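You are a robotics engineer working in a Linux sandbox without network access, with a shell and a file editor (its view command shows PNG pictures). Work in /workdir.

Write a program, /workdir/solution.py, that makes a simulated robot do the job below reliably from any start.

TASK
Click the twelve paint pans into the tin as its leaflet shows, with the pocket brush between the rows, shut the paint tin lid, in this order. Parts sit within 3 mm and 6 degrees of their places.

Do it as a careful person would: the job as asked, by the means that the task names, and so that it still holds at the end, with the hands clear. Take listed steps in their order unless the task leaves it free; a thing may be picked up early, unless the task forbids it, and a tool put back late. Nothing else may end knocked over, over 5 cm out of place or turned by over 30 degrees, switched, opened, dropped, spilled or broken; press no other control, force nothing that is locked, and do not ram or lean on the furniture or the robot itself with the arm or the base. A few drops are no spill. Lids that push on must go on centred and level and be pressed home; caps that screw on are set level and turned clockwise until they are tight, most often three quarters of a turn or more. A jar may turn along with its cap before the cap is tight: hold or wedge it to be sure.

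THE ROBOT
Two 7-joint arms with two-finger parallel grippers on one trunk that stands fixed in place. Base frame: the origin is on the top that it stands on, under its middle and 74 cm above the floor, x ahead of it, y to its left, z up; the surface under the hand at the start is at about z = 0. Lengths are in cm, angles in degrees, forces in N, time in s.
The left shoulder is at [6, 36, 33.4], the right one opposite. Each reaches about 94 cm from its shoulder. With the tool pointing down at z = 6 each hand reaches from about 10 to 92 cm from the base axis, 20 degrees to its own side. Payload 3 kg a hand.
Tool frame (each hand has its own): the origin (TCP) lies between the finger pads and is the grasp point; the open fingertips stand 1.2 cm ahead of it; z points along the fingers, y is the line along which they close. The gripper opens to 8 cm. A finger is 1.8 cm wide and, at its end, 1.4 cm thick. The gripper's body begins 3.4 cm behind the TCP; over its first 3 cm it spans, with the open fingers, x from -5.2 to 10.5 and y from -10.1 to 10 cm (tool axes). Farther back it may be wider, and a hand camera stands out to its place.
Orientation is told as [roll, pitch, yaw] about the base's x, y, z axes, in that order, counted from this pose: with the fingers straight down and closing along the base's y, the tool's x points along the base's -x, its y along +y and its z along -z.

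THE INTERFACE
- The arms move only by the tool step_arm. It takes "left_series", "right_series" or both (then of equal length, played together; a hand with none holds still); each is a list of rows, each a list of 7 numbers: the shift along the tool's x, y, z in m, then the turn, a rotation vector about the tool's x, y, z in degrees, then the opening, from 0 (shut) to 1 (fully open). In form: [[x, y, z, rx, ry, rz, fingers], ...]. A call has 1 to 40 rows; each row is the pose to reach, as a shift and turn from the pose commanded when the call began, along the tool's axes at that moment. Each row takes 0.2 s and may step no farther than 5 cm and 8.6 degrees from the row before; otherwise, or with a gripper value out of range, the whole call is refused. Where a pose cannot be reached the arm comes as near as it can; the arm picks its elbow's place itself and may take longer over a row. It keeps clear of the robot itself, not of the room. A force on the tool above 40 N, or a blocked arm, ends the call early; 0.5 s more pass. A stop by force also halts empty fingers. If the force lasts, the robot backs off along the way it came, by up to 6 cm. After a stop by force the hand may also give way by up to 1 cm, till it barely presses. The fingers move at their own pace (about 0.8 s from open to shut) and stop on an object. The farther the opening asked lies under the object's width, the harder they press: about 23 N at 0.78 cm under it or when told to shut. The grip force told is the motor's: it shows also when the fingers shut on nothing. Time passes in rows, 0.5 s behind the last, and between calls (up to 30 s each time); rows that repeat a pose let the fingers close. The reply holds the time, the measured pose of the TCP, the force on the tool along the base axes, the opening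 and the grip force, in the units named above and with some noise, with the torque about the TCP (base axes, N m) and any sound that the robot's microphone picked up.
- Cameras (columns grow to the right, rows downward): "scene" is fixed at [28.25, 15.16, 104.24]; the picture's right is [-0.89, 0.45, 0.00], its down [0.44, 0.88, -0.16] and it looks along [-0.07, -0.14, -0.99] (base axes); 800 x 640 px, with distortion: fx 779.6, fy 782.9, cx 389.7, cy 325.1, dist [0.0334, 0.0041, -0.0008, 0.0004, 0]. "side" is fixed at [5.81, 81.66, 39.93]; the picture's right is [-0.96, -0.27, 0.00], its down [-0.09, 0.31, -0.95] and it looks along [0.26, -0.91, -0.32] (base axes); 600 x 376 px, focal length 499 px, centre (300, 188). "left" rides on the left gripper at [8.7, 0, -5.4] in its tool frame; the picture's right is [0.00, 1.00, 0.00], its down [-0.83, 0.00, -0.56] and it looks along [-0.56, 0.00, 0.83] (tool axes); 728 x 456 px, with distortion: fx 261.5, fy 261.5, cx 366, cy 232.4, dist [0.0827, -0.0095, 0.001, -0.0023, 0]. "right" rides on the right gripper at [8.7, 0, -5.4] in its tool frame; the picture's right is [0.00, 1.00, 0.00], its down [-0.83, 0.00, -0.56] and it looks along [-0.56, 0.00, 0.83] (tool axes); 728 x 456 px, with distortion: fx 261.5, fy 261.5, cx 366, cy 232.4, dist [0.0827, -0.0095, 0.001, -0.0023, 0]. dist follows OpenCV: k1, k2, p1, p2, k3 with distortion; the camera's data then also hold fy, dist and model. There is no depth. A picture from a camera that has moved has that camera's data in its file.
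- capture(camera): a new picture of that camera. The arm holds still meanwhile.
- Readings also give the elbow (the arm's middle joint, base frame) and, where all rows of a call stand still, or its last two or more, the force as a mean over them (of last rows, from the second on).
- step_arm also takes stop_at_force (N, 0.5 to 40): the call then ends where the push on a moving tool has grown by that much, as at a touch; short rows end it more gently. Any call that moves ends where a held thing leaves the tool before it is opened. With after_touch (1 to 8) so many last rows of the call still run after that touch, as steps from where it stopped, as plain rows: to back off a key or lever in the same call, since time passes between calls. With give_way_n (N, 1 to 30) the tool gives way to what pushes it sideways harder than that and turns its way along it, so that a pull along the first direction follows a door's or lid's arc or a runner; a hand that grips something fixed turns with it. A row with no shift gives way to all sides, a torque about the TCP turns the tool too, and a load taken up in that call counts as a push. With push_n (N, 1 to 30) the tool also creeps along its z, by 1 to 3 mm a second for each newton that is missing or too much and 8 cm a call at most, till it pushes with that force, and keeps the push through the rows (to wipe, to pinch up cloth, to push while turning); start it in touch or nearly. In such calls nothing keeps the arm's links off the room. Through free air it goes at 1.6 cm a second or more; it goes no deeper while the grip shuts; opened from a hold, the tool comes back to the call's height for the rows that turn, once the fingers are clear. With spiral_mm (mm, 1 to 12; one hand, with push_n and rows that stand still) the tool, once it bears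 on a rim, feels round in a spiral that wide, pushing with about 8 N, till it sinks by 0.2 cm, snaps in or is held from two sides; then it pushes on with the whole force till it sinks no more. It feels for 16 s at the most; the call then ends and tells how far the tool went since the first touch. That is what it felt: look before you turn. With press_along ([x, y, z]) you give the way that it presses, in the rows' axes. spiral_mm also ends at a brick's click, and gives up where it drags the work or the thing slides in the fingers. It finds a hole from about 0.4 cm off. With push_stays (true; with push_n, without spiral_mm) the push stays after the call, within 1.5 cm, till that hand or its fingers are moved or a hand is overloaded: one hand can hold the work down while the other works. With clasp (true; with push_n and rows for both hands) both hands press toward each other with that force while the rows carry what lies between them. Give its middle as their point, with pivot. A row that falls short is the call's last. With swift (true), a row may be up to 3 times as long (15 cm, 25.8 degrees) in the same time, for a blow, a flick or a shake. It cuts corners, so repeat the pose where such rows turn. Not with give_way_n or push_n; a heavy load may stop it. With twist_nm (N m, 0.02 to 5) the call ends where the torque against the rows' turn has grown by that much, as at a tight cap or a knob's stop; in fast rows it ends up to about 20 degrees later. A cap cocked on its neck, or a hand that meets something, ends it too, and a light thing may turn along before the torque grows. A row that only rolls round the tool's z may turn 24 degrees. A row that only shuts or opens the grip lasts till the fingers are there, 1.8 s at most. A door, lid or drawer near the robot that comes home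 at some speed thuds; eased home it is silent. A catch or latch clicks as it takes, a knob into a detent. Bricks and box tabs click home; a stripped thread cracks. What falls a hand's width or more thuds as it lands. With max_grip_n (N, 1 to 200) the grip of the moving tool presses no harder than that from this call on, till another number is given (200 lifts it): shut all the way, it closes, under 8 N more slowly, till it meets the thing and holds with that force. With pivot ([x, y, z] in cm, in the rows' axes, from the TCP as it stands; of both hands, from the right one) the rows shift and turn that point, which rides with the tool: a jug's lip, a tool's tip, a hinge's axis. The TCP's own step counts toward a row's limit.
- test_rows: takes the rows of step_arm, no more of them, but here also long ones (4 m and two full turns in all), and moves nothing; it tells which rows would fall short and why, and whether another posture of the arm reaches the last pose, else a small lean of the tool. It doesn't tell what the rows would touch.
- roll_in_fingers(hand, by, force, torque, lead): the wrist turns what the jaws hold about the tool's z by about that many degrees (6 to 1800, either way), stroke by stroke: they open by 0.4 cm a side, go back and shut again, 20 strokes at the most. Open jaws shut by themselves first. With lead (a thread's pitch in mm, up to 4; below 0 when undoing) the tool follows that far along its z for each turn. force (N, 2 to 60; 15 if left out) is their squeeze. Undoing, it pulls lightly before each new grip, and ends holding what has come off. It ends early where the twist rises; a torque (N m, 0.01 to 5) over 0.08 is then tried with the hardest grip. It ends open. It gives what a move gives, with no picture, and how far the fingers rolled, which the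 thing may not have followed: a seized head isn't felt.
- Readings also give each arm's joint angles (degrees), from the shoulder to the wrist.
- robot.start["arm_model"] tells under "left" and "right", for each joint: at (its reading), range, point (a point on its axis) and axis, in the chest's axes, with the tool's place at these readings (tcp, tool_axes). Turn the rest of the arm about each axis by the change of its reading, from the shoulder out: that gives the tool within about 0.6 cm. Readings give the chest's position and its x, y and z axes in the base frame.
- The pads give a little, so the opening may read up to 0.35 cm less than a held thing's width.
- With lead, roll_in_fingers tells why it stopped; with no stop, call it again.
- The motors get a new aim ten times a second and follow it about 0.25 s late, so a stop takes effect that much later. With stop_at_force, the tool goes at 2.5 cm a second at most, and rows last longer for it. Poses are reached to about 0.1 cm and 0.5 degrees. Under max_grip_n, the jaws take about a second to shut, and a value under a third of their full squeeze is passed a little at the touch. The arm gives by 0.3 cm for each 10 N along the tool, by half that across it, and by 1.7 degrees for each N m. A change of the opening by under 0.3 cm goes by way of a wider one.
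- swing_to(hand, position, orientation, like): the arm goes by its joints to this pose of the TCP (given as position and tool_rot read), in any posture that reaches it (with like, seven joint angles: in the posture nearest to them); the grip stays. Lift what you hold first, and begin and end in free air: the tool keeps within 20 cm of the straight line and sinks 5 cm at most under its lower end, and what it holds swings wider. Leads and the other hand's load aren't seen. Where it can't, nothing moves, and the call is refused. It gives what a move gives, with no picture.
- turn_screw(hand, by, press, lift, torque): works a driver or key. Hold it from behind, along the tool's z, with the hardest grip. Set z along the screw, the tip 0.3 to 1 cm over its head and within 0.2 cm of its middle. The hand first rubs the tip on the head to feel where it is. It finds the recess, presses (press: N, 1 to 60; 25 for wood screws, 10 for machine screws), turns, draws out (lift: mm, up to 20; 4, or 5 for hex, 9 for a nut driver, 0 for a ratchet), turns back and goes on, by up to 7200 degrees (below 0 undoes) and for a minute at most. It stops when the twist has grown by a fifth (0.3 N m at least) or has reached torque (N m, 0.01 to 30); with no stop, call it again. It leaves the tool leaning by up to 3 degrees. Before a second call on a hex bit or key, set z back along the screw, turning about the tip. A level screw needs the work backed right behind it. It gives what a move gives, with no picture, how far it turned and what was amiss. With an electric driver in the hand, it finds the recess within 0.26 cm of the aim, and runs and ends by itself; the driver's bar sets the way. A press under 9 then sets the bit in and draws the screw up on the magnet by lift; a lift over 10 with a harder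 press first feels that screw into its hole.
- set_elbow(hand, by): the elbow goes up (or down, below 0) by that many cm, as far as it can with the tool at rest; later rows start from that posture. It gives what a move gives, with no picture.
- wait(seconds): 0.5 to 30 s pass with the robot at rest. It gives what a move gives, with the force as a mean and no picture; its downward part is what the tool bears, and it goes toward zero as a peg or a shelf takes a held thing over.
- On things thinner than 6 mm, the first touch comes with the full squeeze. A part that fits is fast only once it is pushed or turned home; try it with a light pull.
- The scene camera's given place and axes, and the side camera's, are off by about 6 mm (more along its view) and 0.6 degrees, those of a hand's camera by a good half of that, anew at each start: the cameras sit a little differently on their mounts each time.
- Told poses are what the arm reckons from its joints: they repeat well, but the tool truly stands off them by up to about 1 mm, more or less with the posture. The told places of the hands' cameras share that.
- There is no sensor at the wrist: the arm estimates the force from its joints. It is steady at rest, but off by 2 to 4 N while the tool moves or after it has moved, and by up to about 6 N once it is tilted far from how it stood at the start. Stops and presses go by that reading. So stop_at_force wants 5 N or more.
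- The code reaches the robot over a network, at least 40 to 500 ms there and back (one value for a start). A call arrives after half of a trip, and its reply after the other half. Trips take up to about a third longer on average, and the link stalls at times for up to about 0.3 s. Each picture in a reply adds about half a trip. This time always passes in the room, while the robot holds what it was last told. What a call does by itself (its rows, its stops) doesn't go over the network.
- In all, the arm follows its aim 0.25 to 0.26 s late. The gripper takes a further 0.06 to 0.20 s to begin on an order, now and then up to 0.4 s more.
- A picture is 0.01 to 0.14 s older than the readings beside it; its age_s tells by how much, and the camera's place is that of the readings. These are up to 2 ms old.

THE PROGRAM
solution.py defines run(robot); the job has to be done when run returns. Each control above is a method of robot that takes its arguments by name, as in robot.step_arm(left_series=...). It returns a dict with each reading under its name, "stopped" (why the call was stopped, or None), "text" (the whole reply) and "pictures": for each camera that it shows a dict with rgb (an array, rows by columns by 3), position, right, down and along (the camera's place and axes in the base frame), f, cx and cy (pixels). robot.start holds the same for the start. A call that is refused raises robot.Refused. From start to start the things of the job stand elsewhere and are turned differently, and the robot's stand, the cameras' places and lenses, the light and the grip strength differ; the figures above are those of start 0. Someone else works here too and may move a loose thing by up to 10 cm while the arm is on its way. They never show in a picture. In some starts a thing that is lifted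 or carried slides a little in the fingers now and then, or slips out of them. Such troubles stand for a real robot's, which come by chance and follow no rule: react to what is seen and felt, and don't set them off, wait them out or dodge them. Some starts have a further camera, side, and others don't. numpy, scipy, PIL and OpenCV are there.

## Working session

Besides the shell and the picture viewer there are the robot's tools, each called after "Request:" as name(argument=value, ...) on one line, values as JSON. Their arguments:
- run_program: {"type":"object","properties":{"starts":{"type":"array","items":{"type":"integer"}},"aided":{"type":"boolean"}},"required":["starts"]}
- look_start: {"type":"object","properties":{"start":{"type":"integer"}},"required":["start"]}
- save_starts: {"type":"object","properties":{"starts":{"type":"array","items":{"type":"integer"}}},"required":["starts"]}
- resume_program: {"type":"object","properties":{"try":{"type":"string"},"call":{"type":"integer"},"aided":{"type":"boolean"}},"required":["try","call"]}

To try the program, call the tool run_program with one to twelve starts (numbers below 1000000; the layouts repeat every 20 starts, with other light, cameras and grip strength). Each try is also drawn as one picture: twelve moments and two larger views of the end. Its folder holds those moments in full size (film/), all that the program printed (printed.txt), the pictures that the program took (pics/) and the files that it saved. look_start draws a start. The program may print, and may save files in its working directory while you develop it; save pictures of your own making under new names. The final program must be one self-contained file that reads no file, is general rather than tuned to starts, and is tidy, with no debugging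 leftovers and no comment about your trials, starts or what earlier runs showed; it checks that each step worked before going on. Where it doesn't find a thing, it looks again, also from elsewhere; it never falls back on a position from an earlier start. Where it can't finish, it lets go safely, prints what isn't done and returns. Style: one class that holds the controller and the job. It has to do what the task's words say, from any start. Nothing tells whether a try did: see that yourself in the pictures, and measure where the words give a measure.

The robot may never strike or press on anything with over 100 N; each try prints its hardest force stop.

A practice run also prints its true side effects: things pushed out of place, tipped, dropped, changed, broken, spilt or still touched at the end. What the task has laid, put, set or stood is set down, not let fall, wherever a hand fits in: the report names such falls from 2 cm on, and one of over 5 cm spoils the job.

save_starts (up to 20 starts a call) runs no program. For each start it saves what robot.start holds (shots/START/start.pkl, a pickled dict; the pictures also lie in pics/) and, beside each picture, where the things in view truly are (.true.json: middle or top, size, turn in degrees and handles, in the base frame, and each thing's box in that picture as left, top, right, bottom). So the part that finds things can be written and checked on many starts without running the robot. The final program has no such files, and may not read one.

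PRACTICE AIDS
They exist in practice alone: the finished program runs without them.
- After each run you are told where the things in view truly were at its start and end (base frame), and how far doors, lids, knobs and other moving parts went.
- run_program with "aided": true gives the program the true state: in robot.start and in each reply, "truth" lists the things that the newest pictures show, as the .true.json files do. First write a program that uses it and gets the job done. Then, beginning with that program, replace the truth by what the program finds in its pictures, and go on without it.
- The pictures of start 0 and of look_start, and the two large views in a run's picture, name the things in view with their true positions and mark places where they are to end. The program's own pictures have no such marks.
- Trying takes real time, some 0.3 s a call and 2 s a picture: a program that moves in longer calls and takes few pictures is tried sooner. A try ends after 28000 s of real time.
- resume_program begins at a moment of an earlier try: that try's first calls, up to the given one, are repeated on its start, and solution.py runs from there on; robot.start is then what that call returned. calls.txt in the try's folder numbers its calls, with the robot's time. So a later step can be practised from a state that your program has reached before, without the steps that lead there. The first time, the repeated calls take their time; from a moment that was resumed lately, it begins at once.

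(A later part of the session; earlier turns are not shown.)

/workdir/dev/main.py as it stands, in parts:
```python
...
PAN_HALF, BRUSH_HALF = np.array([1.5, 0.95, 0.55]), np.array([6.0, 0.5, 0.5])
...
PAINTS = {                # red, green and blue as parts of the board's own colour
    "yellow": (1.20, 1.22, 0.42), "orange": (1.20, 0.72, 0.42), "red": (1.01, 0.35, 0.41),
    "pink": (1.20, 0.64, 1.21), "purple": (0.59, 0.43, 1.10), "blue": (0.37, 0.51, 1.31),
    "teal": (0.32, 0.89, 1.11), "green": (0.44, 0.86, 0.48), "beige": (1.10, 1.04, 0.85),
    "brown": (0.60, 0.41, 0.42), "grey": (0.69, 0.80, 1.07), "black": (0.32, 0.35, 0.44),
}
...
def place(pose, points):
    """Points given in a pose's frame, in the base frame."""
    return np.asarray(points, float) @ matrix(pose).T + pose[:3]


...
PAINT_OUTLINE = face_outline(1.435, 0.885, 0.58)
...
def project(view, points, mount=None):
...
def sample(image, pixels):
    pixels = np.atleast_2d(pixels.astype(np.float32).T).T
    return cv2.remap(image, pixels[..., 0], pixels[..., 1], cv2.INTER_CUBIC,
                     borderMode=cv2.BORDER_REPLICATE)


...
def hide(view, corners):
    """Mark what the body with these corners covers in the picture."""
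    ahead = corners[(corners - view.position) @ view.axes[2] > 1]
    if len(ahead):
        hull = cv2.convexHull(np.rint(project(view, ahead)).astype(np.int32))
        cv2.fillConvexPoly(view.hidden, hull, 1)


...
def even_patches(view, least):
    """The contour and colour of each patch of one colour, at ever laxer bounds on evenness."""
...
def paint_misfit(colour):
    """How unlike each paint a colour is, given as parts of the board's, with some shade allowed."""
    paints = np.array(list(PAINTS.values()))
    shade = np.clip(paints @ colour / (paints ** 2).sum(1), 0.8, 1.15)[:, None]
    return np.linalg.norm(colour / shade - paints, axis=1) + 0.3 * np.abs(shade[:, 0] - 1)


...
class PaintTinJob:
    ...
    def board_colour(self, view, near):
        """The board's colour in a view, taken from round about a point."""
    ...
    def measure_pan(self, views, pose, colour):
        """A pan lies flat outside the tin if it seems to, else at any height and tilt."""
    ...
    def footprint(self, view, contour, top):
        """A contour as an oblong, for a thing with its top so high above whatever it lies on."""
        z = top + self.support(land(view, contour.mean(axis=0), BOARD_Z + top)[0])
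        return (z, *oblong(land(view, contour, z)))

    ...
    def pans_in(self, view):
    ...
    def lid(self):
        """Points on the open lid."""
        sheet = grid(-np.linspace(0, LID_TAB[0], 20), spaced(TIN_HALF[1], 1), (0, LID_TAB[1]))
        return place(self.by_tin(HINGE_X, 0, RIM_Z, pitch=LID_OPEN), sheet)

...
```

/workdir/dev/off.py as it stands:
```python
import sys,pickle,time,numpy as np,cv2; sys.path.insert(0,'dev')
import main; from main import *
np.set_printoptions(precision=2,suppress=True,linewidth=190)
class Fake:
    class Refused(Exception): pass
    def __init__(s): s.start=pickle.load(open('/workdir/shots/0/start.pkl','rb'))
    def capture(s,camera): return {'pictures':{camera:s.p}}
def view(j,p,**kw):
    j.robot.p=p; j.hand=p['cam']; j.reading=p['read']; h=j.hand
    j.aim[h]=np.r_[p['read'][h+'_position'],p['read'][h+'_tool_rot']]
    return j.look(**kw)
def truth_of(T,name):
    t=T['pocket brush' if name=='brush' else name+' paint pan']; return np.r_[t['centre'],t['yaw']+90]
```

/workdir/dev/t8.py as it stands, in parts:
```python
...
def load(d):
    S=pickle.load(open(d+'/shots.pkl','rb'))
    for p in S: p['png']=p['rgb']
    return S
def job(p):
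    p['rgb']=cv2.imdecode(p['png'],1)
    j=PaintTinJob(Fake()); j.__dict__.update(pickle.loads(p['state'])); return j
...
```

Request:
run_program(starts=[30,23,26,28], aided=true)

```text
start 30: the program ran to its end; ended at 539 s after 425 calls; force stops 0; side effects: none; picture: runs/028_start30/film.png
truly, at the start (base frame, cm): pocket brush middle [40.5, -23.5, 1.3], turned -90.0 degrees; yellow paint pan middle [32.8, -15.8, 1.4], turned -95.0 degrees; orange paint pan middle [25.0, 16.0, 1.4], turned -92.0 degrees; red paint pan middle [25.0, -29.0, 1.4], turned -85.0 degrees; pink paint pan middle [34.2, 21.2, 1.4], turned 46.0 degrees; purple paint pan middle [25.0, 10.0, 1.4], turned -98.0 degrees; blue paint pan middle [33.0, -23.0, 1.4], turned -88.0 degrees; teal paint pan middle [33.0, 16.0, 1.4], turned -89.0 degrees; green paint pan middle [25.0, -17.0, 1.4], turned -97.0 degrees; beige paint pan middle [33.0, 10.0, 1.4], turned -95.0 degrees; brown paint pan middle [33.0, -29.0, 1.4], turned -82.0 degrees; grey paint pan middle [25.0, -23.0, 1.4], turned -91.0 degrees; black paint pan middle [26.8, 22.6, 1.4], turned -90.0 degrees; paint tin lid middle [40.3, -3.5, 6.3], turned to 125.0 degrees (shut 0.0, open 125.0); paint tin leaflet middle [62.7, -2.1, 13.3], turned -92.0 degrees; paint tin drawing board middle [35.0, -3.5, 0.7], turned -90.0 degrees
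truly, at the end (base frame, cm): pocket brush middle [40.5, -23.5, 1.3], turned -90.0 degrees; yellow paint pan middle [33.3, 2.0, 1.8], turned 90.0 degrees; orange paint pan middle [33.3, -0.2, 1.8], turned -91.0 degrees; red paint pan middle [33.3, -2.4, 1.8], turned -90.0 degrees; pink paint pan middle [33.3, -4.6, 1.8], turned 90.0 degrees; purple paint pan middle [33.3, -6.8, 1.8], turned -91.0 degrees; blue paint pan middle [33.3, -9.1, 1.8], turned -90.0 degrees; teal paint pan middle [27.7, 2.0, 1.8], turned -90.0 degrees; green paint pan middle [27.7, -0.2, 1.8], turned -90.0 degrees; beige paint pan middle [27.7, -2.4, 1.8], turned -90.0 degrees; brown paint pan middle [28.3, -26.0, 1.8], turned -29.0 degrees; grey paint pan middle [27.7, -6.8, 1.8], turned -90.0 degrees; black paint pan middle [27.7, -9.1, 1.8], turned -90.0 degrees; paint tin lid middle [40.3, -3.5, 6.3], turned to 125.0 degrees (shut 0.0, open 125.0); paint tin middle [30.5, -3.5, 1.4], turned -90.0 degrees; paint tin drawing board middle [35.0, -3.5, 0.7], turned -90.0 degrees
truly, parts that move: paint tin lid turns from 0 (shut) to 125 (open) degrees: 125 at the start, 125 to 125 on the way, 125 at the end
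 hand out of reach, approached as far as the arm can: row 2 (row 2: the arm would meet the robot's body; short by 0.5 cm and 0.0 degrees)
#303 take failed red [ 25.15 -28.99   9.72   0.1    0.1  -84.8 ] 4.2
 #305 l [25.12, -28.99, 9.83] left hand out of reach, approached as far as the arm can: row 1 (row 1: the arm would meet the other arm; short by 1.9 cm and 0.0 degrees)
  #303-323 search red true [ -5.4 -25.6   1.4 -85.    0. ] seen [ -5.4 -25.5   1.3   0.    0.    4.5] ('upside down', -1.1, -10.5, 1.3)
  #303-323 search brown true [ -1.2 -10.6   1.4 -91.  180. ] seen False ('upside down', -1.1, -10.5, 1.3)
#363 plan pan upside down left shift cost 1.3 [ 29. -14.   2.   0.  20. -91.] -> [ 28. -22.   2.   0.  20. -90.] ways 2 z 4.8
  #374-377 search brown true [ -3.  -17.8   1.4 -90.  180. ] seen False ('upside down', -3.1, -17.9, 1.2)
#378 plan pan upside down left shift cost 0.0 [  27.  -21.    2.    0.    0. -180.] -> [  28.  -26.    2.    0.    0. -180.] ways 2 z 4.5
  #390-394 search brown true [ -3.  -22.    1.4 -90.  180. ] seen False ('upside down', -3.0, -22.1, 1.3)
#397 plan pan upside down left shift cost 0.0 [ 28. -26.   2.   0. -28. -90.] -> [  28.  -26.    3.    0.   48. -210.] ways 2 z 4.8
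 #413 l [25.72, -24.05, 14.47] left hand out of reach, approached as far as the arm can: row 2 (row 2: the arm would meet the other arm; short by 0.4 cm and 4.0 degrees)
 #415 l [25.74, -24.05, 14.5] left hand out of reach, approached as far as the arm can: row 1 (row 1: the arm would meet the other arm; short by 0.7 cm and 7.0 degrees)
 #417 l [25.74, -24.05, 14.5] left hand out of reach, approached as far as the arm can: row 1 (row 1: the arm would meet the other arm; short by 0.7 cm and 7.0 degrees)
  #410-418 search brown true [ -2.3 -22.4   1.8 -29.   90. ] seen False
Stopped: the left arm does not get out of the way
 #420 l [25.74, -24.05, 14.5] left hand out of reach, approached as far as the arm can: row 1 (row 1: the arm would meet the other arm; short by 0.7 cm and 7.0 degrees)
 #422 l [25.74, -24.05, 14.5] left hand out of reach, approached as far as the arm can: row 1 (row 1: the arm would meet the other arm; short by 0.7 cm and 7.0 degrees)
 #424 l [25.74, -24.05, 14.5] left hand out of reach, approached as far as the arm can: row 1 (row 1: the arm would meet the other arm; short by 0.7 cm and 7.0 degrees)
The hand could not be parked: the left arm does not get out of the way
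Not in place: brown, brush
The lid is not shut.
calls 425 t 539.0

start 23: the program ran to its end; ended at 845 s after 594 calls; force stops 0; side effects: none; picture: runs/028_start23/film.png
truly, at the start (base frame, cm): pocket brush middle [35.5, -23.5, 1.3], turned -90.0 degrees; yellow paint pan middle [26.4, -16.3, 1.4], turned 99.0 degrees; orange paint pan middle [20.0, 16.0, 1.4], turned -92.0 degrees; red paint pan middle [19.4, -28.0, 1.4], turned 9.0 degrees; pink paint pan middle [28.0, 22.0, 1.4], turned -83.0 degrees; purple paint pan middle [20.0, 10.0, 1.4], turned -98.0 degrees; blue paint pan middle [28.0, -23.0, 1.4], turned -88.0 degrees; teal paint pan middle [28.0, 16.0, 1.4], turned -89.0 degrees; green paint pan middle [19.5, -15.1, 1.4], turned 31.0 degrees; beige paint pan middle [28.0, 10.0, 1.4], turned -95.0 degrees; brown paint pan middle [28.0, -29.0, 1.4], turned -82.0 degrees; grey paint pan middle [20.0, -23.0, 1.4], turned -91.0 degrees; black paint pan middle [18.4, 23.6, 1.4], turned -133.0 degrees; paint tin lid middle [35.3, -3.5, 6.3], turned to 125.0 degrees (shut 0.0, open 125.0); paint tin leaflet middle [57.7, -2.9, 13.3], turned -91.0 degrees; paint tin drawing board middle [30.0, -3.5, 0.7], turned -90.0 degrees
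truly, at the end (base frame, cm): pocket brush middle [35.5, -23.5, 1.3], turned -90.0 degrees; yellow paint pan middle [28.3, 2.1, 1.8], turned 90.0 degrees; orange paint pan middle [24.8, 6.4, 2.5], turned -91.0 degrees; red paint pan middle [28.3, -2.3, 1.8], turned -90.0 degrees; pink paint pan middle [28.3, -4.5, 1.8], turned -90.0 degrees; purple paint pan middle [28.3, -6.8, 1.8], turned -91.0 degrees; blue paint pan middle [28.3, -9.0, 1.8], turned -90.0 degrees; teal paint pan middle [24.3, 6.6, 1.4], turned -90.0 degrees; green paint pan middle [22.7, -0.1, 1.8], turned 90.0 degrees; beige paint pan middle [22.7, -2.3, 1.8], turned -90.0 degrees; brown paint pan middle [22.7, -4.5, 1.8], turned 90.0 degrees; grey paint pan middle [22.7, -6.8, 1.8], turned -90.0 degrees; black paint pan middle [22.7, -9.0, 1.8], turned 90.0 degrees; paint tin lid middle [35.3, -3.4, 6.3], turned to 125.0 degrees (shut 0.0, open 125.0)
truly, parts that move: paint tin lid turns from 0 (shut) to 125 (open) degrees: 125 at the start, 125 to 125 on the way, 125 at the end
ft cost 14.6 [  29.  -13.    3.    0.   35. -115.] -> [ 29. -17.   3.   0.  35. -90.] ways 2 z 5.3
#439 take failed red [  27.56  -15.15    6.26   -0.1    34.6  -114.9 ] 4.07
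  #439-443 search yellow true [  3.  -22.    1.4 120.  180. ] seen False ('upside down', 3.1, -22.1, 1.2)
  #439-443 search red true [ 3.1 -9.5  1.4 40.   0. ] seen [  3.1  -9.6   1.4   0.    0.  -50.2] ('upside down', 3.1, -22.1, 1.2)
#444 plan red left shift cost 17.1 [  29.  -13.    3.    0.   35. -115.] -> [ 29. -17.   3.   0.  35. -90.] ways 2 z 5.3
#475 no plan ['orange', 'teal']
#476 plan pan upside down left shift cost 0.0 [ 29. -26.   2.   0. -28. -59.] -> [ 31. -25.   3.   0.  48.  -0.] ways 2 z 4.8
  #487-490 search yellow true [  5.  -22.    1.8   0.   90. ] seen False ('on its side', 5.0, -22.1, 1.8)
#490 no plan ['orange', 'teal']
#495 plan pan on its side left shift cost 0.0 [  30.  -25.    2.    0.    0. -180.] -> [  28.  -21.    2.    0.    0. -180.] ways 2 z 4.5
  #507-511 search yellow true [  3.1 -18.    1.8  -1.   90. ] seen False ('on its side', 3.1, -18.0, 1.8)
#511 no plan ['orange', 'teal']
#516 plan pan on its side left shift cost 0.0 [  29.  -21.    2.    0.    0. -181.] -> [  28.  -21.    2.    0.    0. -210.] ways 2 z 4.5
  #528-532 search yellow true [  3.1 -18.1   1.8 -31.   90. ] seen False ('on its side', 3.1, -18.1, 1.8)
#532 no plan ['orange', 'teal']
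#533 plan pan on its side left shift cost 0.0 [ 29. -22.   3.   0. -28. -30.] -> [ 22. -21.   3.   0.  48. -30.] ways 2 z 4.8
#537 home_in failed pan on its side [ 28.42 -21.46   1.83  -1.28   1.52  55.9 ] [ 28.42 -21.46   1.83  -1.28   1.52  55.9 ] [('yell', [28.6, -21.5, 1.8], -31.0, 90)]
#537 no plan ['orange', 'teal']
#538 plan pan on its side left shift cost 0.0 [  28.  -21.    2.    0.    0. -214.] -> [  28.  -25.    2.    0.    0. -210.] ways 2 z 4.5
  #550-554 search yellow true [  3.1 -22.1   1.8 -31.   90. ] seen False ('on its side', 3.1, -22.1, 1.8)
#554 no plan ['orange', 'teal']
#559 plan pan on its side left shift cost 2.5 [ 29. -26.   3.   0. -28. -31.] -> [ 31. -25.   3.   0.  48.  -0.] ways 2 z 4.8
  #570-573 search yellow true [  5.3 -21.9   1.4   3.    0. ] seen [  5.4 -22.    1.4   0.    0.  -86.6]
#591 put yellow l OK seen-exp [ 0.15  0.05 -0.26] ag 0.89 ('true-exp', array([0.05, 0.06, 0.1 ]), 'yaw 0 tilt 0')
#591 no plan ['orange', 'teal']
#591 no plan ['orange', 'teal']
Stopped: no way to take: orange, teal
Not in place: orange, teal, brush
The lid is not shut.
calls 594 t 844.8

start 26: the program ran to its end; ended at 445 s after 339 calls; force stops 0; side effects: none; picture: runs/028_start26/film.png
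truly, at the start (base frame, cm): pocket brush middle [40.5, -18.5, 1.3], turned -90.0 degrees; yellow paint pan middle [33.0, -12.0, 1.4], turned -94.0 degrees; orange paint pan middle [25.7, 19.4, 1.4], turned 150.0 degrees; red paint pan middle [25.5, -25.6, 1.4], turned -99.0 degrees; pink paint pan middle [33.0, 27.0, 1.4], turned -83.0 degrees; purple paint pan middle [25.0, 15.0, 1.4], turned -98.0 degrees; blue paint pan middle [33.0, -18.0, 1.4], turned -88.0 degrees; teal paint pan middle [33.0, 21.0, 1.4], turned -89.0 degrees; green paint pan middle [25.3, -10.6, 1.4], turned 1.0 degrees; beige paint pan middle [33.0, 15.0, 1.4], turned -95.0 degrees; brown paint pan middle [34.4, -25.2, 1.4], turned 18.0 degrees; grey paint pan middle [25.0, -18.0, 1.4], turned -91.0 degrees; black paint pan middle [25.0, 27.0, 1.4], turned -86.0 degrees; paint tin lid middle [40.3, 1.5, 6.3], turned to 125.0 degrees (shut 0.0, open 125.0); paint tin leaflet middle [63.0, 5.7, 13.3], turned -90.0 degrees; paint tin drawing board middle [35.0, 1.5, 0.7], turned -90.0 degrees
truly, at the end (base frame, cm): pocket brush middle [40.5, -18.5, 1.3], turned -90.0 degrees; yellow paint pan middle [33.3, 7.1, 1.8], turned 90.0 degrees; orange paint pan middle [31.7, 9.7, 2.2], turned 146.0 degrees; red paint pan middle [33.3, 2.6, 1.8], turned -90.0 degrees; pink paint pan middle [33.3, 0.4, 1.8], turned -90.0 degrees; purple paint pan middle [33.3, -1.8, 1.8], turned -90.0 degrees; blue paint pan middle [33.3, -4.0, 1.8], turned -90.0 degrees; teal paint pan middle [27.7, 7.1, 1.8], turned -90.0 degrees; green paint pan middle [27.7, 0.5, 1.8], turned 90.0 degrees; beige paint pan middle [27.7, 2.6, 1.8], turned -90.0 degrees; brown paint pan middle [29.8, -7.1, 1.4], turned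 93.0 degrees; grey paint pan middle [27.7, -1.8, 1.8], turned -90.0 degrees; black paint pan middle [27.7, -4.0, 1.8], turned -89.0 degrees; paint tin lid middle [40.3, 1.5, 6.3], turned to 125.0 degrees (shut 0.0, open 125.0)
truly, parts that move: paint tin lid turns from 0 (shut) to 125 (open) degrees: 125 at the start, 125 to 125 on the way, 125 at the end
#142 DROP brown [-2.15 -3.42  6.05]
  #143-146 search brown true [-0.7 -8.7  1.4 93.   0. ] seen [-0.7 -8.7  1.3  0.   0.   2.6]
#157 DROP green [-3.15  0.76  6.05]
  #158-161 search green true [-2.8 -1.2  1.8 90.   0. ] seen [-2.8 -1.1  1.8  0.8 -0.1  0.2]
#165 plan green right shift cost 8.7 [28.  0.  3.  0.  0. 90.] -> [ 28. -12.   3.   0.   0.  90.] ways 2 z 5.0
#167 home_in failed green [27.73  0.49  1.79  0.78 -0.12  0.16] None [27.7  0.4  1.8 90.   0. ]
  #167-170 search green true [-2.8 -1.2  1.8 90.   0. ] seen [-2.8 -1.1  1.5  0.6  0.7 -0.1]
#170 no plan ['green']
#175 home_in failed teal [33.04 20.97  1.35  0.    0.    1.16] [33.82 14.41  1.35  0.    0.   14.27] [ 34.   12.9   1.4 -71.    0. ]
#175 no plan ['green']
#194 no plan ['green']
#213 no plan ['green']
#224 DROP orange [1.84 5.13 6.03]
  #225-228 search orange true [ -0.8  10.3   1.4 116.    0. ] seen [-0.7 10.2  1.3  0.   0.  26.4]
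#228 no plan ['green']
#245 no plan ['green']
#264 no plan ['green']
#265 plan teal right shift cost 14.6 [ 34.  12.   3.   0.  35. 136.] -> [ 34.  19.   3.   0.  35. 150.] ways 2 z 5.3
#277 no plan ['green']
#294 no plan ['green']
#305 take failed orange [29.75 13.97  5.8   0.1  34.9  91.9 ] 4.68
  #305-308 search orange true [ -0.7  10.3   1.4 116.    0. ] seen [-0.7 10.3  1.3  0.   0.  26.3]
#308 no plan ['green']
#321 no plan ['green']
#332 DROP orange [2.78 3.33 6.01]
  #333-336 search orange true [  1.2   8.2   2.2 146.   33. ] seen [  1.2   8.7   1.1 -20.8  21.9  44.7]
#336 no plan ['green']
#336 no plan ['orange', 'green', 'brown']
#336 no plan ['orange', 'green', 'brown']
Stopped: no way to take: orange, green, brown
Not in place: orange, green, brown, brush
The lid is not shut.
calls 339 t 445.1

start 28: the program ran to its end; ended at 1072 s after 794 calls; force stops 0; side effects: none; picture: runs/028_start28/film.png
truly, at the start (base frame, cm): pocket brush middle [40.5, -28.5, 1.3], turned -90.0 degrees; yellow paint pan middle [33.0, -22.0, 1.4], turned -94.0 degrees; orange paint pan middle [25.0, 11.0, 1.4], turned -92.0 degrees; red paint pan middle [25.0, -34.0, 1.4], turned -85.0 degrees; pink paint pan middle [34.5, 15.5, 1.4], turned -65.0 degrees; purple paint pan middle [26.8, 4.7, 1.4], turned -156.0 degrees; blue paint pan middle [33.0, -28.0, 1.4], turned -88.0 degrees; teal paint pan middle [34.3, 9.7, 1.4], turned 6.0 degrees; green paint pan middle [25.0, -22.0, 1.4], turned -97.0 degrees; beige paint pan middle [33.0, 5.0, 1.4], turned -95.0 degrees; brown paint pan middle [34.9, -35.4, 1.4], turned 156.0 degrees; grey paint pan middle [25.0, -28.0, 1.4], turned -91.0 degrees; black paint pan middle [26.3, 16.8, 1.4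], turned -19.0 degrees; paint tin lid middle [40.3, -8.5, 6.3], turned to 125.0 degrees (shut 0.0, open 125.0); paint tin leaflet middle [62.0, -8.5, 13.3], turned -90.0 degrees; paint tin drawing board middle [35.0, -8.5, 0.7], turned -90.0 degrees
truly, at the end (base frame, cm): pocket brush middle [30.5, -8.4, 1.7], turned -90.0 degrees; yellow paint pan middle [33.4, -3.0, 1.8], turned 91.0 degrees; orange paint pan middle [33.4, -5.2, 1.8], turned 89.0 degrees; red paint pan middle [33.4, -7.4, 1.8], turned 90.0 degrees; pink paint pan middle [33.4, -9.6, 1.8], turned -89.0 degrees; purple paint pan middle [33.4, -11.8, 1.8], turned 90.0 degrees; blue paint pan middle [33.4, -14.1, 1.8], turned -90.0 degrees; teal paint pan middle [27.8, -3.0, 1.8], turned 90.0 degrees; green paint pan middle [27.8, -5.2, 1.8], turned -90.0 degrees; beige paint pan middle [27.8, -7.4, 1.8], turned -90.0 degrees; brown paint pan middle [27.8, -9.6, 1.8], turned 90.0 degrees; grey paint pan middle [27.8, -11.8, 1.8], turned -90.0 degrees; black paint pan middle [27.8, -14.1, 1.8], turned -90.0 degrees; paint tin lid middle [30.5, -8.5, 2.6], turned to -0.0 degrees (shut 0.0, open 125.0); door lever middle [77.2, 66.2, 28.1], turned to -0.0 degrees (shut 0.0, open 40.0)
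truly, parts that move: paint tin lid turns from 0 (shut) to 125 (open) degrees: 125 at the start, -0 to 125 on the way, -0 at the end; door lever turns from 0 (shut) to 40 (open) degrees: -0 at the start, -0 to -0 on the way, -0 at the end
None [ 24.8 -27.    1.3 -90.  163. ]
  #647-654 search brush true [ -5.7 -18.6   1.3 -90.  163. ] seen [ -5.7 -18.6   1.3   0.    0.   90.2]
#665 DROP brush [-1.04 -0.02  6.16]
  #666-669 search brush true [ -1.9  -4.6   2.8 -90.  150. ] seen [-1.9 -4.7  2.8  0.   0.  89.6]
#672 home_in failed brush [ 28.6  -13.18   2.8    0.     0.    89.59] [ 28.59 -14.38   2.8    0.     0.    89.69] [ 28.6 -13.    2.8 -90.  150. ]
#675 home_in failed brush [ 28.59 -14.38   2.8    0.     0.    89.69] [ 28.57 -12.95   2.8    0.     0.    89.77] [ 28.6 -13.    2.8 -90.  150. ]
#680 home_in failed brush [ 28.57 -12.95   2.8    0.     0.    89.77] [ 28.58 -14.39   2.8    0.     0.    90.12] [ 28.6 -13.    2.8 -90.  150. ]
#683 home_in failed brush [ 28.58 -14.39   2.8    0.     0.    90.12] [ 28.54 -12.92   2.8    0.     0.    90.  ] [ 28.6 -13.    2.8 -90.  150. ]
#690 home_in failed brush [ 28.54 -12.92   2.8    0.     0.    90.  ] None [ 28.6 -13.    2.8 -90.  150. ]
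  #690-693 search brush true [ -1.9  -4.6   2.8 -90.  150. ] seen [-1.9 -5.4  2.8  0.   0.  90.1]
#704 DROP brush [-0.98 -0.07  6.13]
  #705-708 search brush true [ -1.8  -4.4   2.8 -90.  150. ] seen [-1.8 -4.2  2.8  0.   0.  90. ]
#711 home_in failed brush [ 28.67 -12.66   2.8    0.     0.    90.  ] None [ 28.7 -12.8   2.8 -90.  150. ]
  #711-714 search brush true [ -1.8  -4.4   2.8 -90.  150. ] seen [-1.8 -4.2  2.8  0.   0.  89.9]
#719 home_in failed brush [ 28.7  -12.64   2.8    0.     0.    89.85] None [ 28.7 -12.8   2.8 -90.  150. ]
  #719-722 search brush true [ -1.8  -4.4   2.8 -90.  150. ] seen [-1.8 -5.1  2.8  0.   0.  89.8]
#725 home_in failed brush [ 28.71 -13.55   2.8    0.     0.    89.78] None [ 28.7 -12.8   2.8 -90.  150. ]
  #725-728 search brush true [ -1.8  -4.4   2.8 -90.  150. ] seen [-1.7 -4.2  2.8  0.   0.  89.4]
#731 home_in failed brush [ 28.74 -12.64   2.8    0.     0.    89.42] None [ 28.7 -12.8   2.8 -90.  150. ]
  #731-734 search brush true [ -1.8  -4.4   2.8 -90.  150. ] seen [-1.8 -4.2  2.8  0.   0.  89.7]
#739 home_in failed brush [ 28.71 -12.62   2.8    0.     0.    89.74] None [ 28.7 -12.8   2.8 -90.  150. ]
  #739-742 search brush true [ -1.8  -4.4   2.8 -90.  150. ] seen [-1.8 -5.1  2.8  0.   0.  89.8]
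  #763-772 search brush true [ -0.1   0.1   1.7 -90.  149. ] seen [-0.1  0.   1.7  0.   0.  90.5]
#776 nudge brush 1 OK [ 30.4  -8.4   1.7 -90.  150. ]
 #785 l [28.13, -8.5, 4.6] heard: click
brush [ 30.5  -8.4   1.7 -90.  150. ]
The tin is filled and shut.
calls 794 t 1072.1
```

```bash
cd /workdir; for s in 30 23 28; do echo == $s; grep -v "no plan" runs/028_start$s/printed.txt | cut -c1-170 | head -n $([ $s = 30 ] && echo 16 || echo 34); done
```

```text
== 30
 #179 l [30.7, -18.4, 4.61] stopped in row 7 (left hand): the held thing left the tool; the commanded pose is now the measured one
#180 carry failed brown [ 30.7  -18.48   7.59  -0.2   -0.3    4.5 ] 0.0
  #180-183 search brown true [  2.5 -25.5   1.4 -82.    0. ] seen [  2.6 -25.6   1.4   0.    0.    7.9]
#217 DROP brown [-2.71 -1.07  6.03]
  #218-221 search brown true [ -1.2 -10.5   1.4 -91.  180. ] seen False ('upside down', -1.1, -10.5, 1.3)
 #301 l [25.07, -28.97, 6.13] left hand out of reach, approached as far as the arm can: row 1 (row 1: the arm would meet the robot's body; short by 1.9 cm and 0.0 degrees
 #302 l [25.09, -28.99, 5.89] left hand out of reach, approached as far as the arm can: row 2 (row 2: the arm would meet the robot's body; short by 0.5 cm and 0.0 degrees
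#303 take failed red [ 25.15 -28.99   9.72   0.1    0.1  -84.8 ] 4.2
 #305 l [25.12, -28.99, 9.83] left hand out of reach, approached as far as the arm can: row 1 (row 1: the arm would meet the other arm; short by 1.9 cm and 0.0 degrees)
  #303-323 search red true [ -5.4 -25.6   1.4 -85.    0. ] seen [ -5.4 -25.5   1.3   0.    0.    4.5] ('upside down', -1.1, -10.5, 1.3)
  #303-323 search brown true [ -1.2 -10.6   1.4 -91.  180. ] seen False ('upside down', -1.1, -10.5, 1.3)
#363 plan pan upside down left shift cost 1.3 [ 29. -14.   2.   0.  20. -91.] -> [ 28. -22.   2.   0.  20. -90.] ways 2 z 4.8
  #374-377 search brown true [ -3.  -17.8   1.4 -90.  180. ] seen False ('upside down', -3.1, -17.9, 1.2)
#378 plan pan upside down left shift cost 0.0 [  27.  -21.    2.    0.    0. -180.] -> [  28.  -26.    2.    0.    0. -180.] ways 2 z 4.5
  #390-394 search brown true [ -3.  -22.    1.4 -90.  180. ] seen False ('upside down', -3.0, -22.1, 1.3)
#397 plan pan upside down left shift cost 0.0 [ 28. -26.   2.   0. -28. -90.] -> [  28.  -26.    3.    0.   48. -210.] ways 2 z 4.8
== 23
#109 DROP brown [-2.16 -3.52  5.99]
  #110-113 search brown true [ -0.8  -9.7   1.4 -88.    0. ] seen [-0.8 -9.7  1.3  0.   0.   2.4]
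#143 DROP green [-3.6  -0.45  6.06]
  #144-147 search green true [-4.5 -5.4  2.3 55.  12. ] seen [ -4.5  -5.5   2.1  -8.4   7.2 -35.5]
#193 DROP teal [-2.78  5.51  5.99]
  #194-197 search teal true [ -1.1  10.1   1.4 -90.    0. ] seen [-1.1 10.1  1.4  0.   0.  -0.2]
#208 DROP orange [2.76 3.33 5.97]
  #209-212 search orange true [ -0.7   9.9   2.5 -91.    0. ] seen [-0.8 10.5  1.4  0.   0.  -1.2]
#309 DROP red [ 1.8  -2.73  8.02]
  #310-322 search red true [ 1.4 -8.1  2.2 45.  36. ] seen [  1.6  -8.4   1.3   0.    0.  -37. ]
#323 plan yellow left shift cost 9.9 [ 32. -16.   3.   0.  35. -83.] -> [ 28. -21.   3.   0.  35. -90.] ways 2 z 5.3
#346 DROP yellow [ 2.85 -3.82  7.87]
  #347-350 search yellow true [  3.9 -12.2   1.4  94.  180. ] seen False ('upside down', 3.9, -12.2, 1.3)
#351 plan brown left shift cost 9.1 [ 25. -13.   3.   0.  35. -88.] -> [ 22. -17.   3.   0.  35. -90.] ways 2 z 5.3
#355 home_in failed brown [ 24.62 -13.27   1.35   0.     0.     2.42] [ 24.62 -13.27   1.35   0.     0.     2.42] [ 24.7 -13.2   1.4 -88.    0. ]
#356 plan pan upside down left shift cost 1.3 [ 29. -16.   2.   0.  20. -86.] -> [ 28. -25.   2.   0.  20. -60.] ways 2 z 4.8
  #367-370 search yellow true [  3.  -22.    1.4 120.  180. ] seen False ('upside down', 3.1, -22.0, 1.3)
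#376 home_in failed red [ 26.86 -11.7    2.05  28.72  19.33 -32.36] [ 26.86 -11.7    2.05  28.72  19.33 -32.36] [ 26.9 -11.7   2.2  46.   35. ]
#377 plan red left shift cost 10.6 [  27.  -12.    4.    0.   20. -147.] -> [  25.  -21.    3.    0.   20. -150.] ways 2 z 5.2
#386 take failed red [  25.69  -12.39    7.42    0.4    19.6  -147.3 ] 4.7
  #386-390 search yellow true [  3.  -22.    1.4 120.  180. ] seen False ('upside down', 3.1, -22.0, 1.3)
  #386-390 search red true [ 3.1 -9.5  1.4 40.   0. ] seen [  3.1  -9.6   1.3   0.    0.  -50.2] ('upside down', 3.1, -22.0, 1.3)
#395 plan brown left shift cost 22.3 [  25.  -13.    3.    0.  -28. -293.] -> [  25.  -21.    3.    0.  -28. -240.] ways 2 z 5.3
#428 put brown l OK seen-exp [-0.24  0.05 -0.03] ag 0.98 ('true-exp', array([ 0.02,  0.04, -0.2 ]), 'yaw 0 tilt 0')
#429 plan red left shift cost 14.6 [  29.  -13.    3.    0.   35. -115.] -> [ 29. -17.   3.   0.  35. -90.] ways 2 z 5.3
#439 take failed red [  27.56  -15.15    6.26   -0.1    34.6  -114.9 ] 4.07
  #439-443 search yellow true [  3.  -22.    1.4 120.  180. ] seen False ('upside down', 3.1, -22.1, 1.2)
  #439-443 search red true [ 3.1 -9.5  1.4 40.   0. ] seen [  3.1  -9.6   1.4   0.    0.  -50.2] ('upside down', 3.1, -22.1, 1.2)
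#444 plan red left shift cost 17.1 [  29.  -13.    3.    0.   35. -115.] -> [ 29. -17.   3.   0.  35. -90.] ways 2 z 5.3
#476 plan pan upside down left shift cost 0.0 [ 29. -26.   2.   0. -28. -59.] -> [ 31. -25.   3.   0.  48.  -0.] ways 2 z 4.8
  #487-490 search yellow true [  5.  -22.    1.8   0.   90. ] seen False ('on its side', 5.0, -22.1, 1.8)
#495 plan pan on its side left shift cost 0.0 [  30.  -25.    2.    0.    0. -180.] -> [  28.  -21.    2.    0.    0. -180.] ways 2 z 4.5
  #507-511 search yellow true [  3.1 -18.    1.8  -1.   90. ] seen False ('on its side', 3.1, -18.0, 1.8)
#516 plan pan on its side left shift cost 0.0 [  29.  -21.    2.    0.    0. -181.] -> [  28.  -21.    2.    0.    0. -210.] ways 2 z 4.5
== 28
#135 home_in failed purple [ 26.73   4.67   1.35   0.     0.   -65.96] [ 30.14   9.79   1.35   0.     0.   -54.28] [  30.5   10.3    1.4 -144.     0. ]
#136 plan black left shift cost 9.2 [ 30. -14.   3.   0.   0. -11.] -> [ 27. -22.   3.   0.   0.   0.] ways 2 z 5.0
#138 home_in failed black [ 30.17 -14.03   1.78  -2.86  -5.62  14.25] None [ 26.3  16.8   1.4 -19.    0. ]
  #138-153 search black true [ -4.1  25.3   1.4 -19.    0. ] seen [-4.2 25.2  1.4  0.   0.  71. ]
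#203 DROP purple [ 0.28 19.16  6.05]
  #204-207 search purple true [  0.3  19.    1.4 -25.    0. ] seen [ 0.2 19.   1.4  0.   0.  65.3]
#222 DROP orange [2.79 3.31 5.98]
  #223-226 search orange true [ -4.5  17.5   1.4 -92.    0. ] seen [-4.5 17.4  1.4  0.   0.  -2.3]
#237 DROP black [-2.88 -5.5   6.  ]
  #238-244 search black true [ -2.8  -1.    2.2 -77.   72. ] seen False ('on its side', -2.8, -0.8, 2.1)
#286 put brown l -- seen-exp [-0.17  0.01 -0.65] ag 0.98 ('true-exp', array([-0.13, -0.06, -0.01]), 'yaw -1 tilt 0')
  #286-289 search brown true [  -2.6    0.5    2.9 -105.     0. ] seen [ -2.7   0.4   2.5  -1.3  -1.4 -14.6]
  #286-289 search black true [ -2.8  -1.1   1.8 -91.    0. ] seen [-2.9 -1.1  1.9 18.5 -0.1 -1.6]
#290 plan brown left shift cost 9.1 [  28.   -8.    4.    0.   35. -105.] -> [ 28. -22.   3.   0.  35. -90.] ways 2 z 7.3
#312 DROP brown [-2.83 -3.25  6.04]
  #313-316 search brown true [ -3.6  -8.9   1.6 -90.   18. ] seen [-3.6 -9.   1.4 15.4 -0.4  0.4]
#321 home_in failed black [27.67 -9.6   1.72 -1.2   0.19 -0.52] [27.67 -9.6   1.72 -1.2   0.19 -0.52] [ 27.7  -9.6   1.8 -91.    0. ]
#344 DROP teal [-2.82  5.54  6.01]
  #345-348 search teal true [-1.7  8.8  1.8 85.  90. ] seen False ('on its side', -1.8, 8.8, 1.8)
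#369 put purple l -- seen-exp [-0.1  -0.01  0.14] ag 0.80 ('true-exp', array([-0.1 , -0.1 ,  0.07]), 'yaw 0 tilt 0')
  #369-372 search purple true [ 3.4 -3.4  1.9 89.   8. ] seen [ 3.4 -3.4  1.8 -1.3 -2.4 -1.9] ('on its side', -1.6, 8.8, 1.7)
  #369-372 search teal true [-1.7  8.8  1.8 85.  90. ] seen False ('on its side', -1.6, 8.8, 1.7)
#380 nudge purple 1 OK [ 33.3 -11.8   1.8  90.    0. ]
#385 home_in failed black [ 27.69  -9.59   1.68 -11.62  -0.78   0.26] [ 27.69  -9.59   1.68 -11.62  -0.78   0.26] [ 27.7  -9.6   1.8 -91.    0. ]
#390 home_in failed brown [ 27.   -17.39   1.56  17.05   0.42   0.21] [ 27.   -17.39   1.56  17.05   0.42   0.21] [ 27.  -17.4   1.6 -90.   18. ]
#391 plan black left shift cost 9.2 [ 28. -10.   3.   0.   0. -91.] -> [ 28. -22.   3.   0.   0. -90.] ways 2 z 5.0
#393 home_in failed black [27.67 -9.6   1.77  0.55 -0.2  -0.72] None [ 27.7  -9.6   1.8 -91.    0. ]
  #393-396 search teal true [-1.7  8.8  1.8 85.  90. ] seen False ('on its side', -1.6, 8.8, 1.8)
  #393-396 search black true [ -2.8  -1.1   1.8 -91.    0. ] seen [-2.8 -1.2  1.8  1.2  0.4 -0.6] ('on its side', -1.6, 8.8, 1.8)
#397 plan black left shift cost 8.1 [ 28. -10.   3.   0.  20. -91.] -> [ 28. -22.   3.   0.  20. -90.] ways 2 z 5.2
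#430 home_in failed brown [ 26.99 -17.96   1.35   0.     0.     1.24] [ 26.99 -17.96   1.35   0.     0.     1.24] [ 27.  -17.5   1.6 -90.   17. ]
#433 home_in failed brown [ 26.99 -17.96   1.35   0.     0.     1.24] None [ 27.  -17.5   1.6 -90.   17. ]
  #433-436 search teal true [-1.6  8.7  1.8 85.  90. ] seen False ('on its side', -1.7, 8.9, 1.8)
  #433-436 search brown true [ -3.6  -9.    1.6 -90.   17. ] seen [-3.7 -9.1  1.3  0.   0.   0.2] ('on its side', -1.7, 8.9, 1.8)
```

```bash
cd /workdir/dev; python - <<'E'
from t8 import *
ims=[]
for d,n,c0 in (('028_start26',167,[27.7,0.4,2]),('028_start28',134,[30.2,-14,2]),('028_start28',135,[30.2,-14,2]),('028_start28',393,[27.7,-9.6,2]),('028_start28',433,[27,-17.5,2]),('028_start28',711,[28.7,-12.8,2.8])):
    S=load('../runs/'+d); p=next(p for p in S if p['n']>=n); j=job(p); v=view(j,p)
    for cc in (j.lid(), j.leaflet): hide(v,cc)
    print(d,p['n'],[(s[1],s[2][:3].round(1).tolist(),round(s[0],2)) for s in j.pans_in(v) if np.linalg.norm(s[2][:3]-c0)<2])
    im=p['rgb'][...,::-1].copy(); im[v.hidden>0]=(im[v.hidden>0]*0.6+[80,0,0]).astype(np.uint8)
    c=project(v,np.array(c0,float)); cv2.circle(im,tuple(map(int,c)),2,(0,255,0),-1)
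    ims.append(cv2.resize(cv2.getRectSubPix(im,(250,200),tuple(map(float,c))),(500,400)))
cv2.imwrite('/tmp/a.png',np.vstack([np.hstack(ims[:3]),np.hstack(ims[3:])]))
E
```

```text
028_start26 167 []
028_start28 135 [('black', [30.2, -14.0, 1.8], np.float64(0.73))]
028_start28 135 [('black', [30.2, -14.0, 1.8], np.float64(0.73))]
028_start28 393 []
028_start28 433 []
028_start28 711 []
```

View /tmp/a.png

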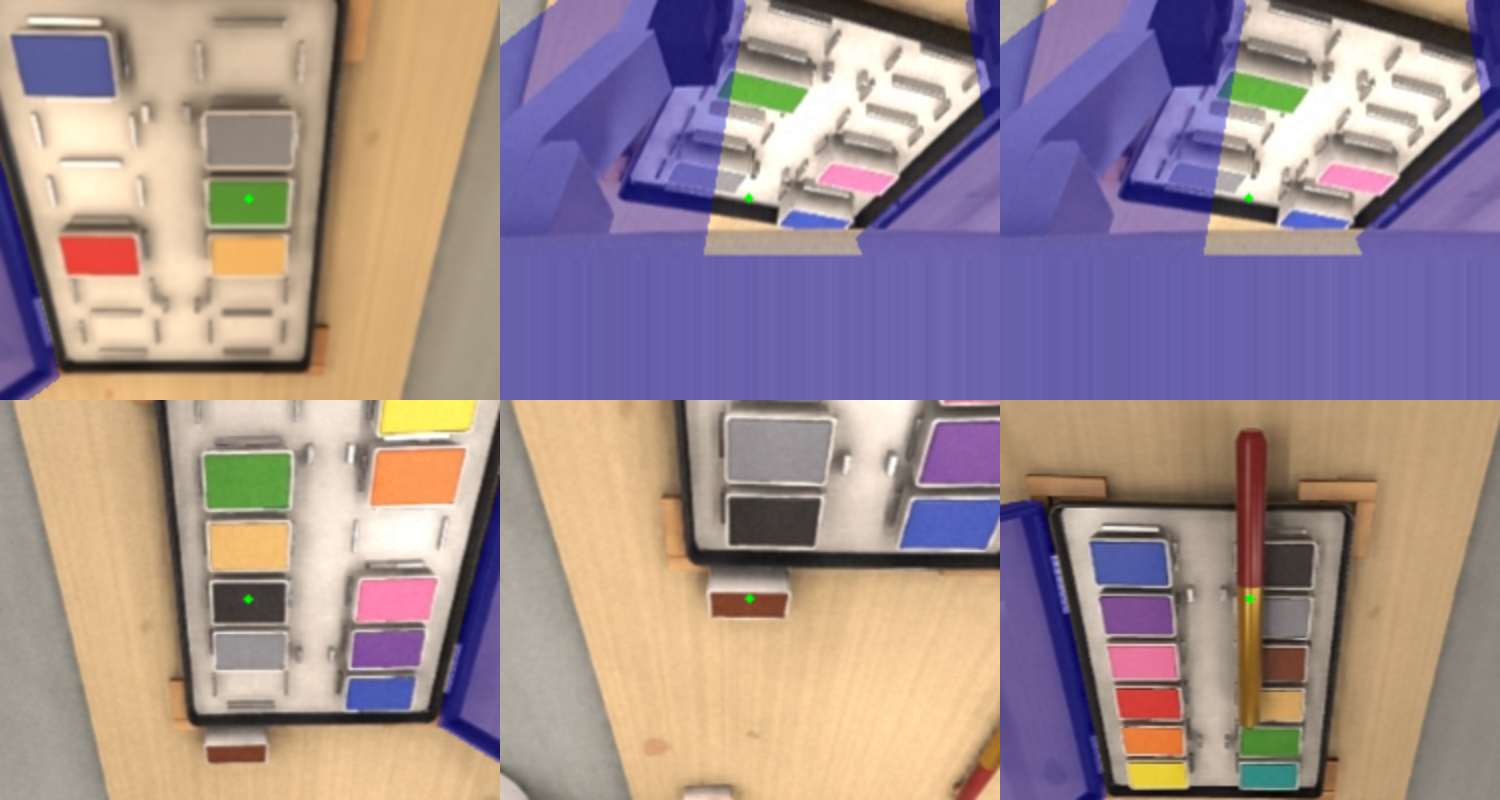

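```bash
cd /workdir/dev; cat > t14.py <<'E'
from t8 import *
def why(j,v,c0):
    for contour, colour in even_patches(v, 40):
        z, middle, heading, length, width, fill = j.footprint(v, contour, 2 * PAN_HALF[2])
        if np.linalg.norm(middle-c0[:2])>0.8 or length<1.5: continue
        pose = np.r_[middle, z - PAN_HALF[2], 0, 0, heading]
        misfit = paint_misfit(colour / j.board_colour(v, pose[:3]))
        pan = j.measure_pan([v], pose, colour)
        edge, out = PAINT_OUTLINE
        rim = sample(v.rgb, project(v, place(pan.pose, edge[0] + 0.05 * out))[None])[0]
        print('  ',np.array([length,width,fill,misfit.min(),pan.agreeing,np.mean(rim[:, 2] > colour.min() + 12)]),list(PAINTS)[misfit.argmin()],pan.pose)
if __name__=='__main__':
  for d,n,c0 in (('028_start26',167,[27.7,0.4,2]),('028_start28',393,[27.7,-9.6,2]),('028_start28',433,[27,-17.9,2])):
    S=load('../runs/'+d); p=next(p for p in S if p['n']>=n); j=job(p); v=view(j,p); print(d,p['n']); why(j,v,np.array(c0))
E
python t14.py
```

```text
028_start26 167
   [2.53 1.32 0.97 0.06 0.66 0.91] green [ 27.85   0.15   1.96  11.83 -10.03  -2.98]
   [2.57 1.39 0.97 0.06 0.66 0.91] green [ 27.85   0.14   1.98  12.01 -10.47  -3.14]
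   [2.68 1.47 0.94 0.06 0.66 0.91] green [ 27.85   0.15   1.96  11.84 -10.07  -3.06]
   [2.7  1.55 0.97 0.06 0.68 0.91] green [ 27.85   0.14   1.98  12.   -10.44  -3.12]
028_start28 393
   [2.65 1.53 0.93 0.03 0.66 0.77] black [27.65 -9.76  1.74 -8.96  1.65 -0.5 ]
   [2.72 1.53 0.95 0.03 0.66 0.75] black [27.65 -9.76  1.74 -8.89  1.51 -0.51]
   [2.74 1.53 0.96 0.03 0.66 0.77] black [27.65 -9.76  1.74 -8.92  1.54 -0.5 ]
   [2.76 1.53 0.97 0.03 0.68 0.75] black [27.65 -9.76  1.74 -8.89  1.49 -0.49]
028_start28 433
   [2.3  0.89 0.76 0.12 1.   1.  ] brown [ 26.95 -17.55   1.51  15.34   0.94  -0.16]
   [2.68 1.09 0.86 0.12 1.   1.  ] brown [ 26.95 -17.56   1.51  15.34   0.92  -0.16]
   [2.75 1.09 0.94 0.12 1.   1.  ] brown [ 26.95 -17.56   1.51  15.34   0.94  -0.17]
   [2.81 1.09 0.94 0.12 1.   1.  ] brown [ 26.95 -17.56   1.51  15.34   0.95  -0.18]
```

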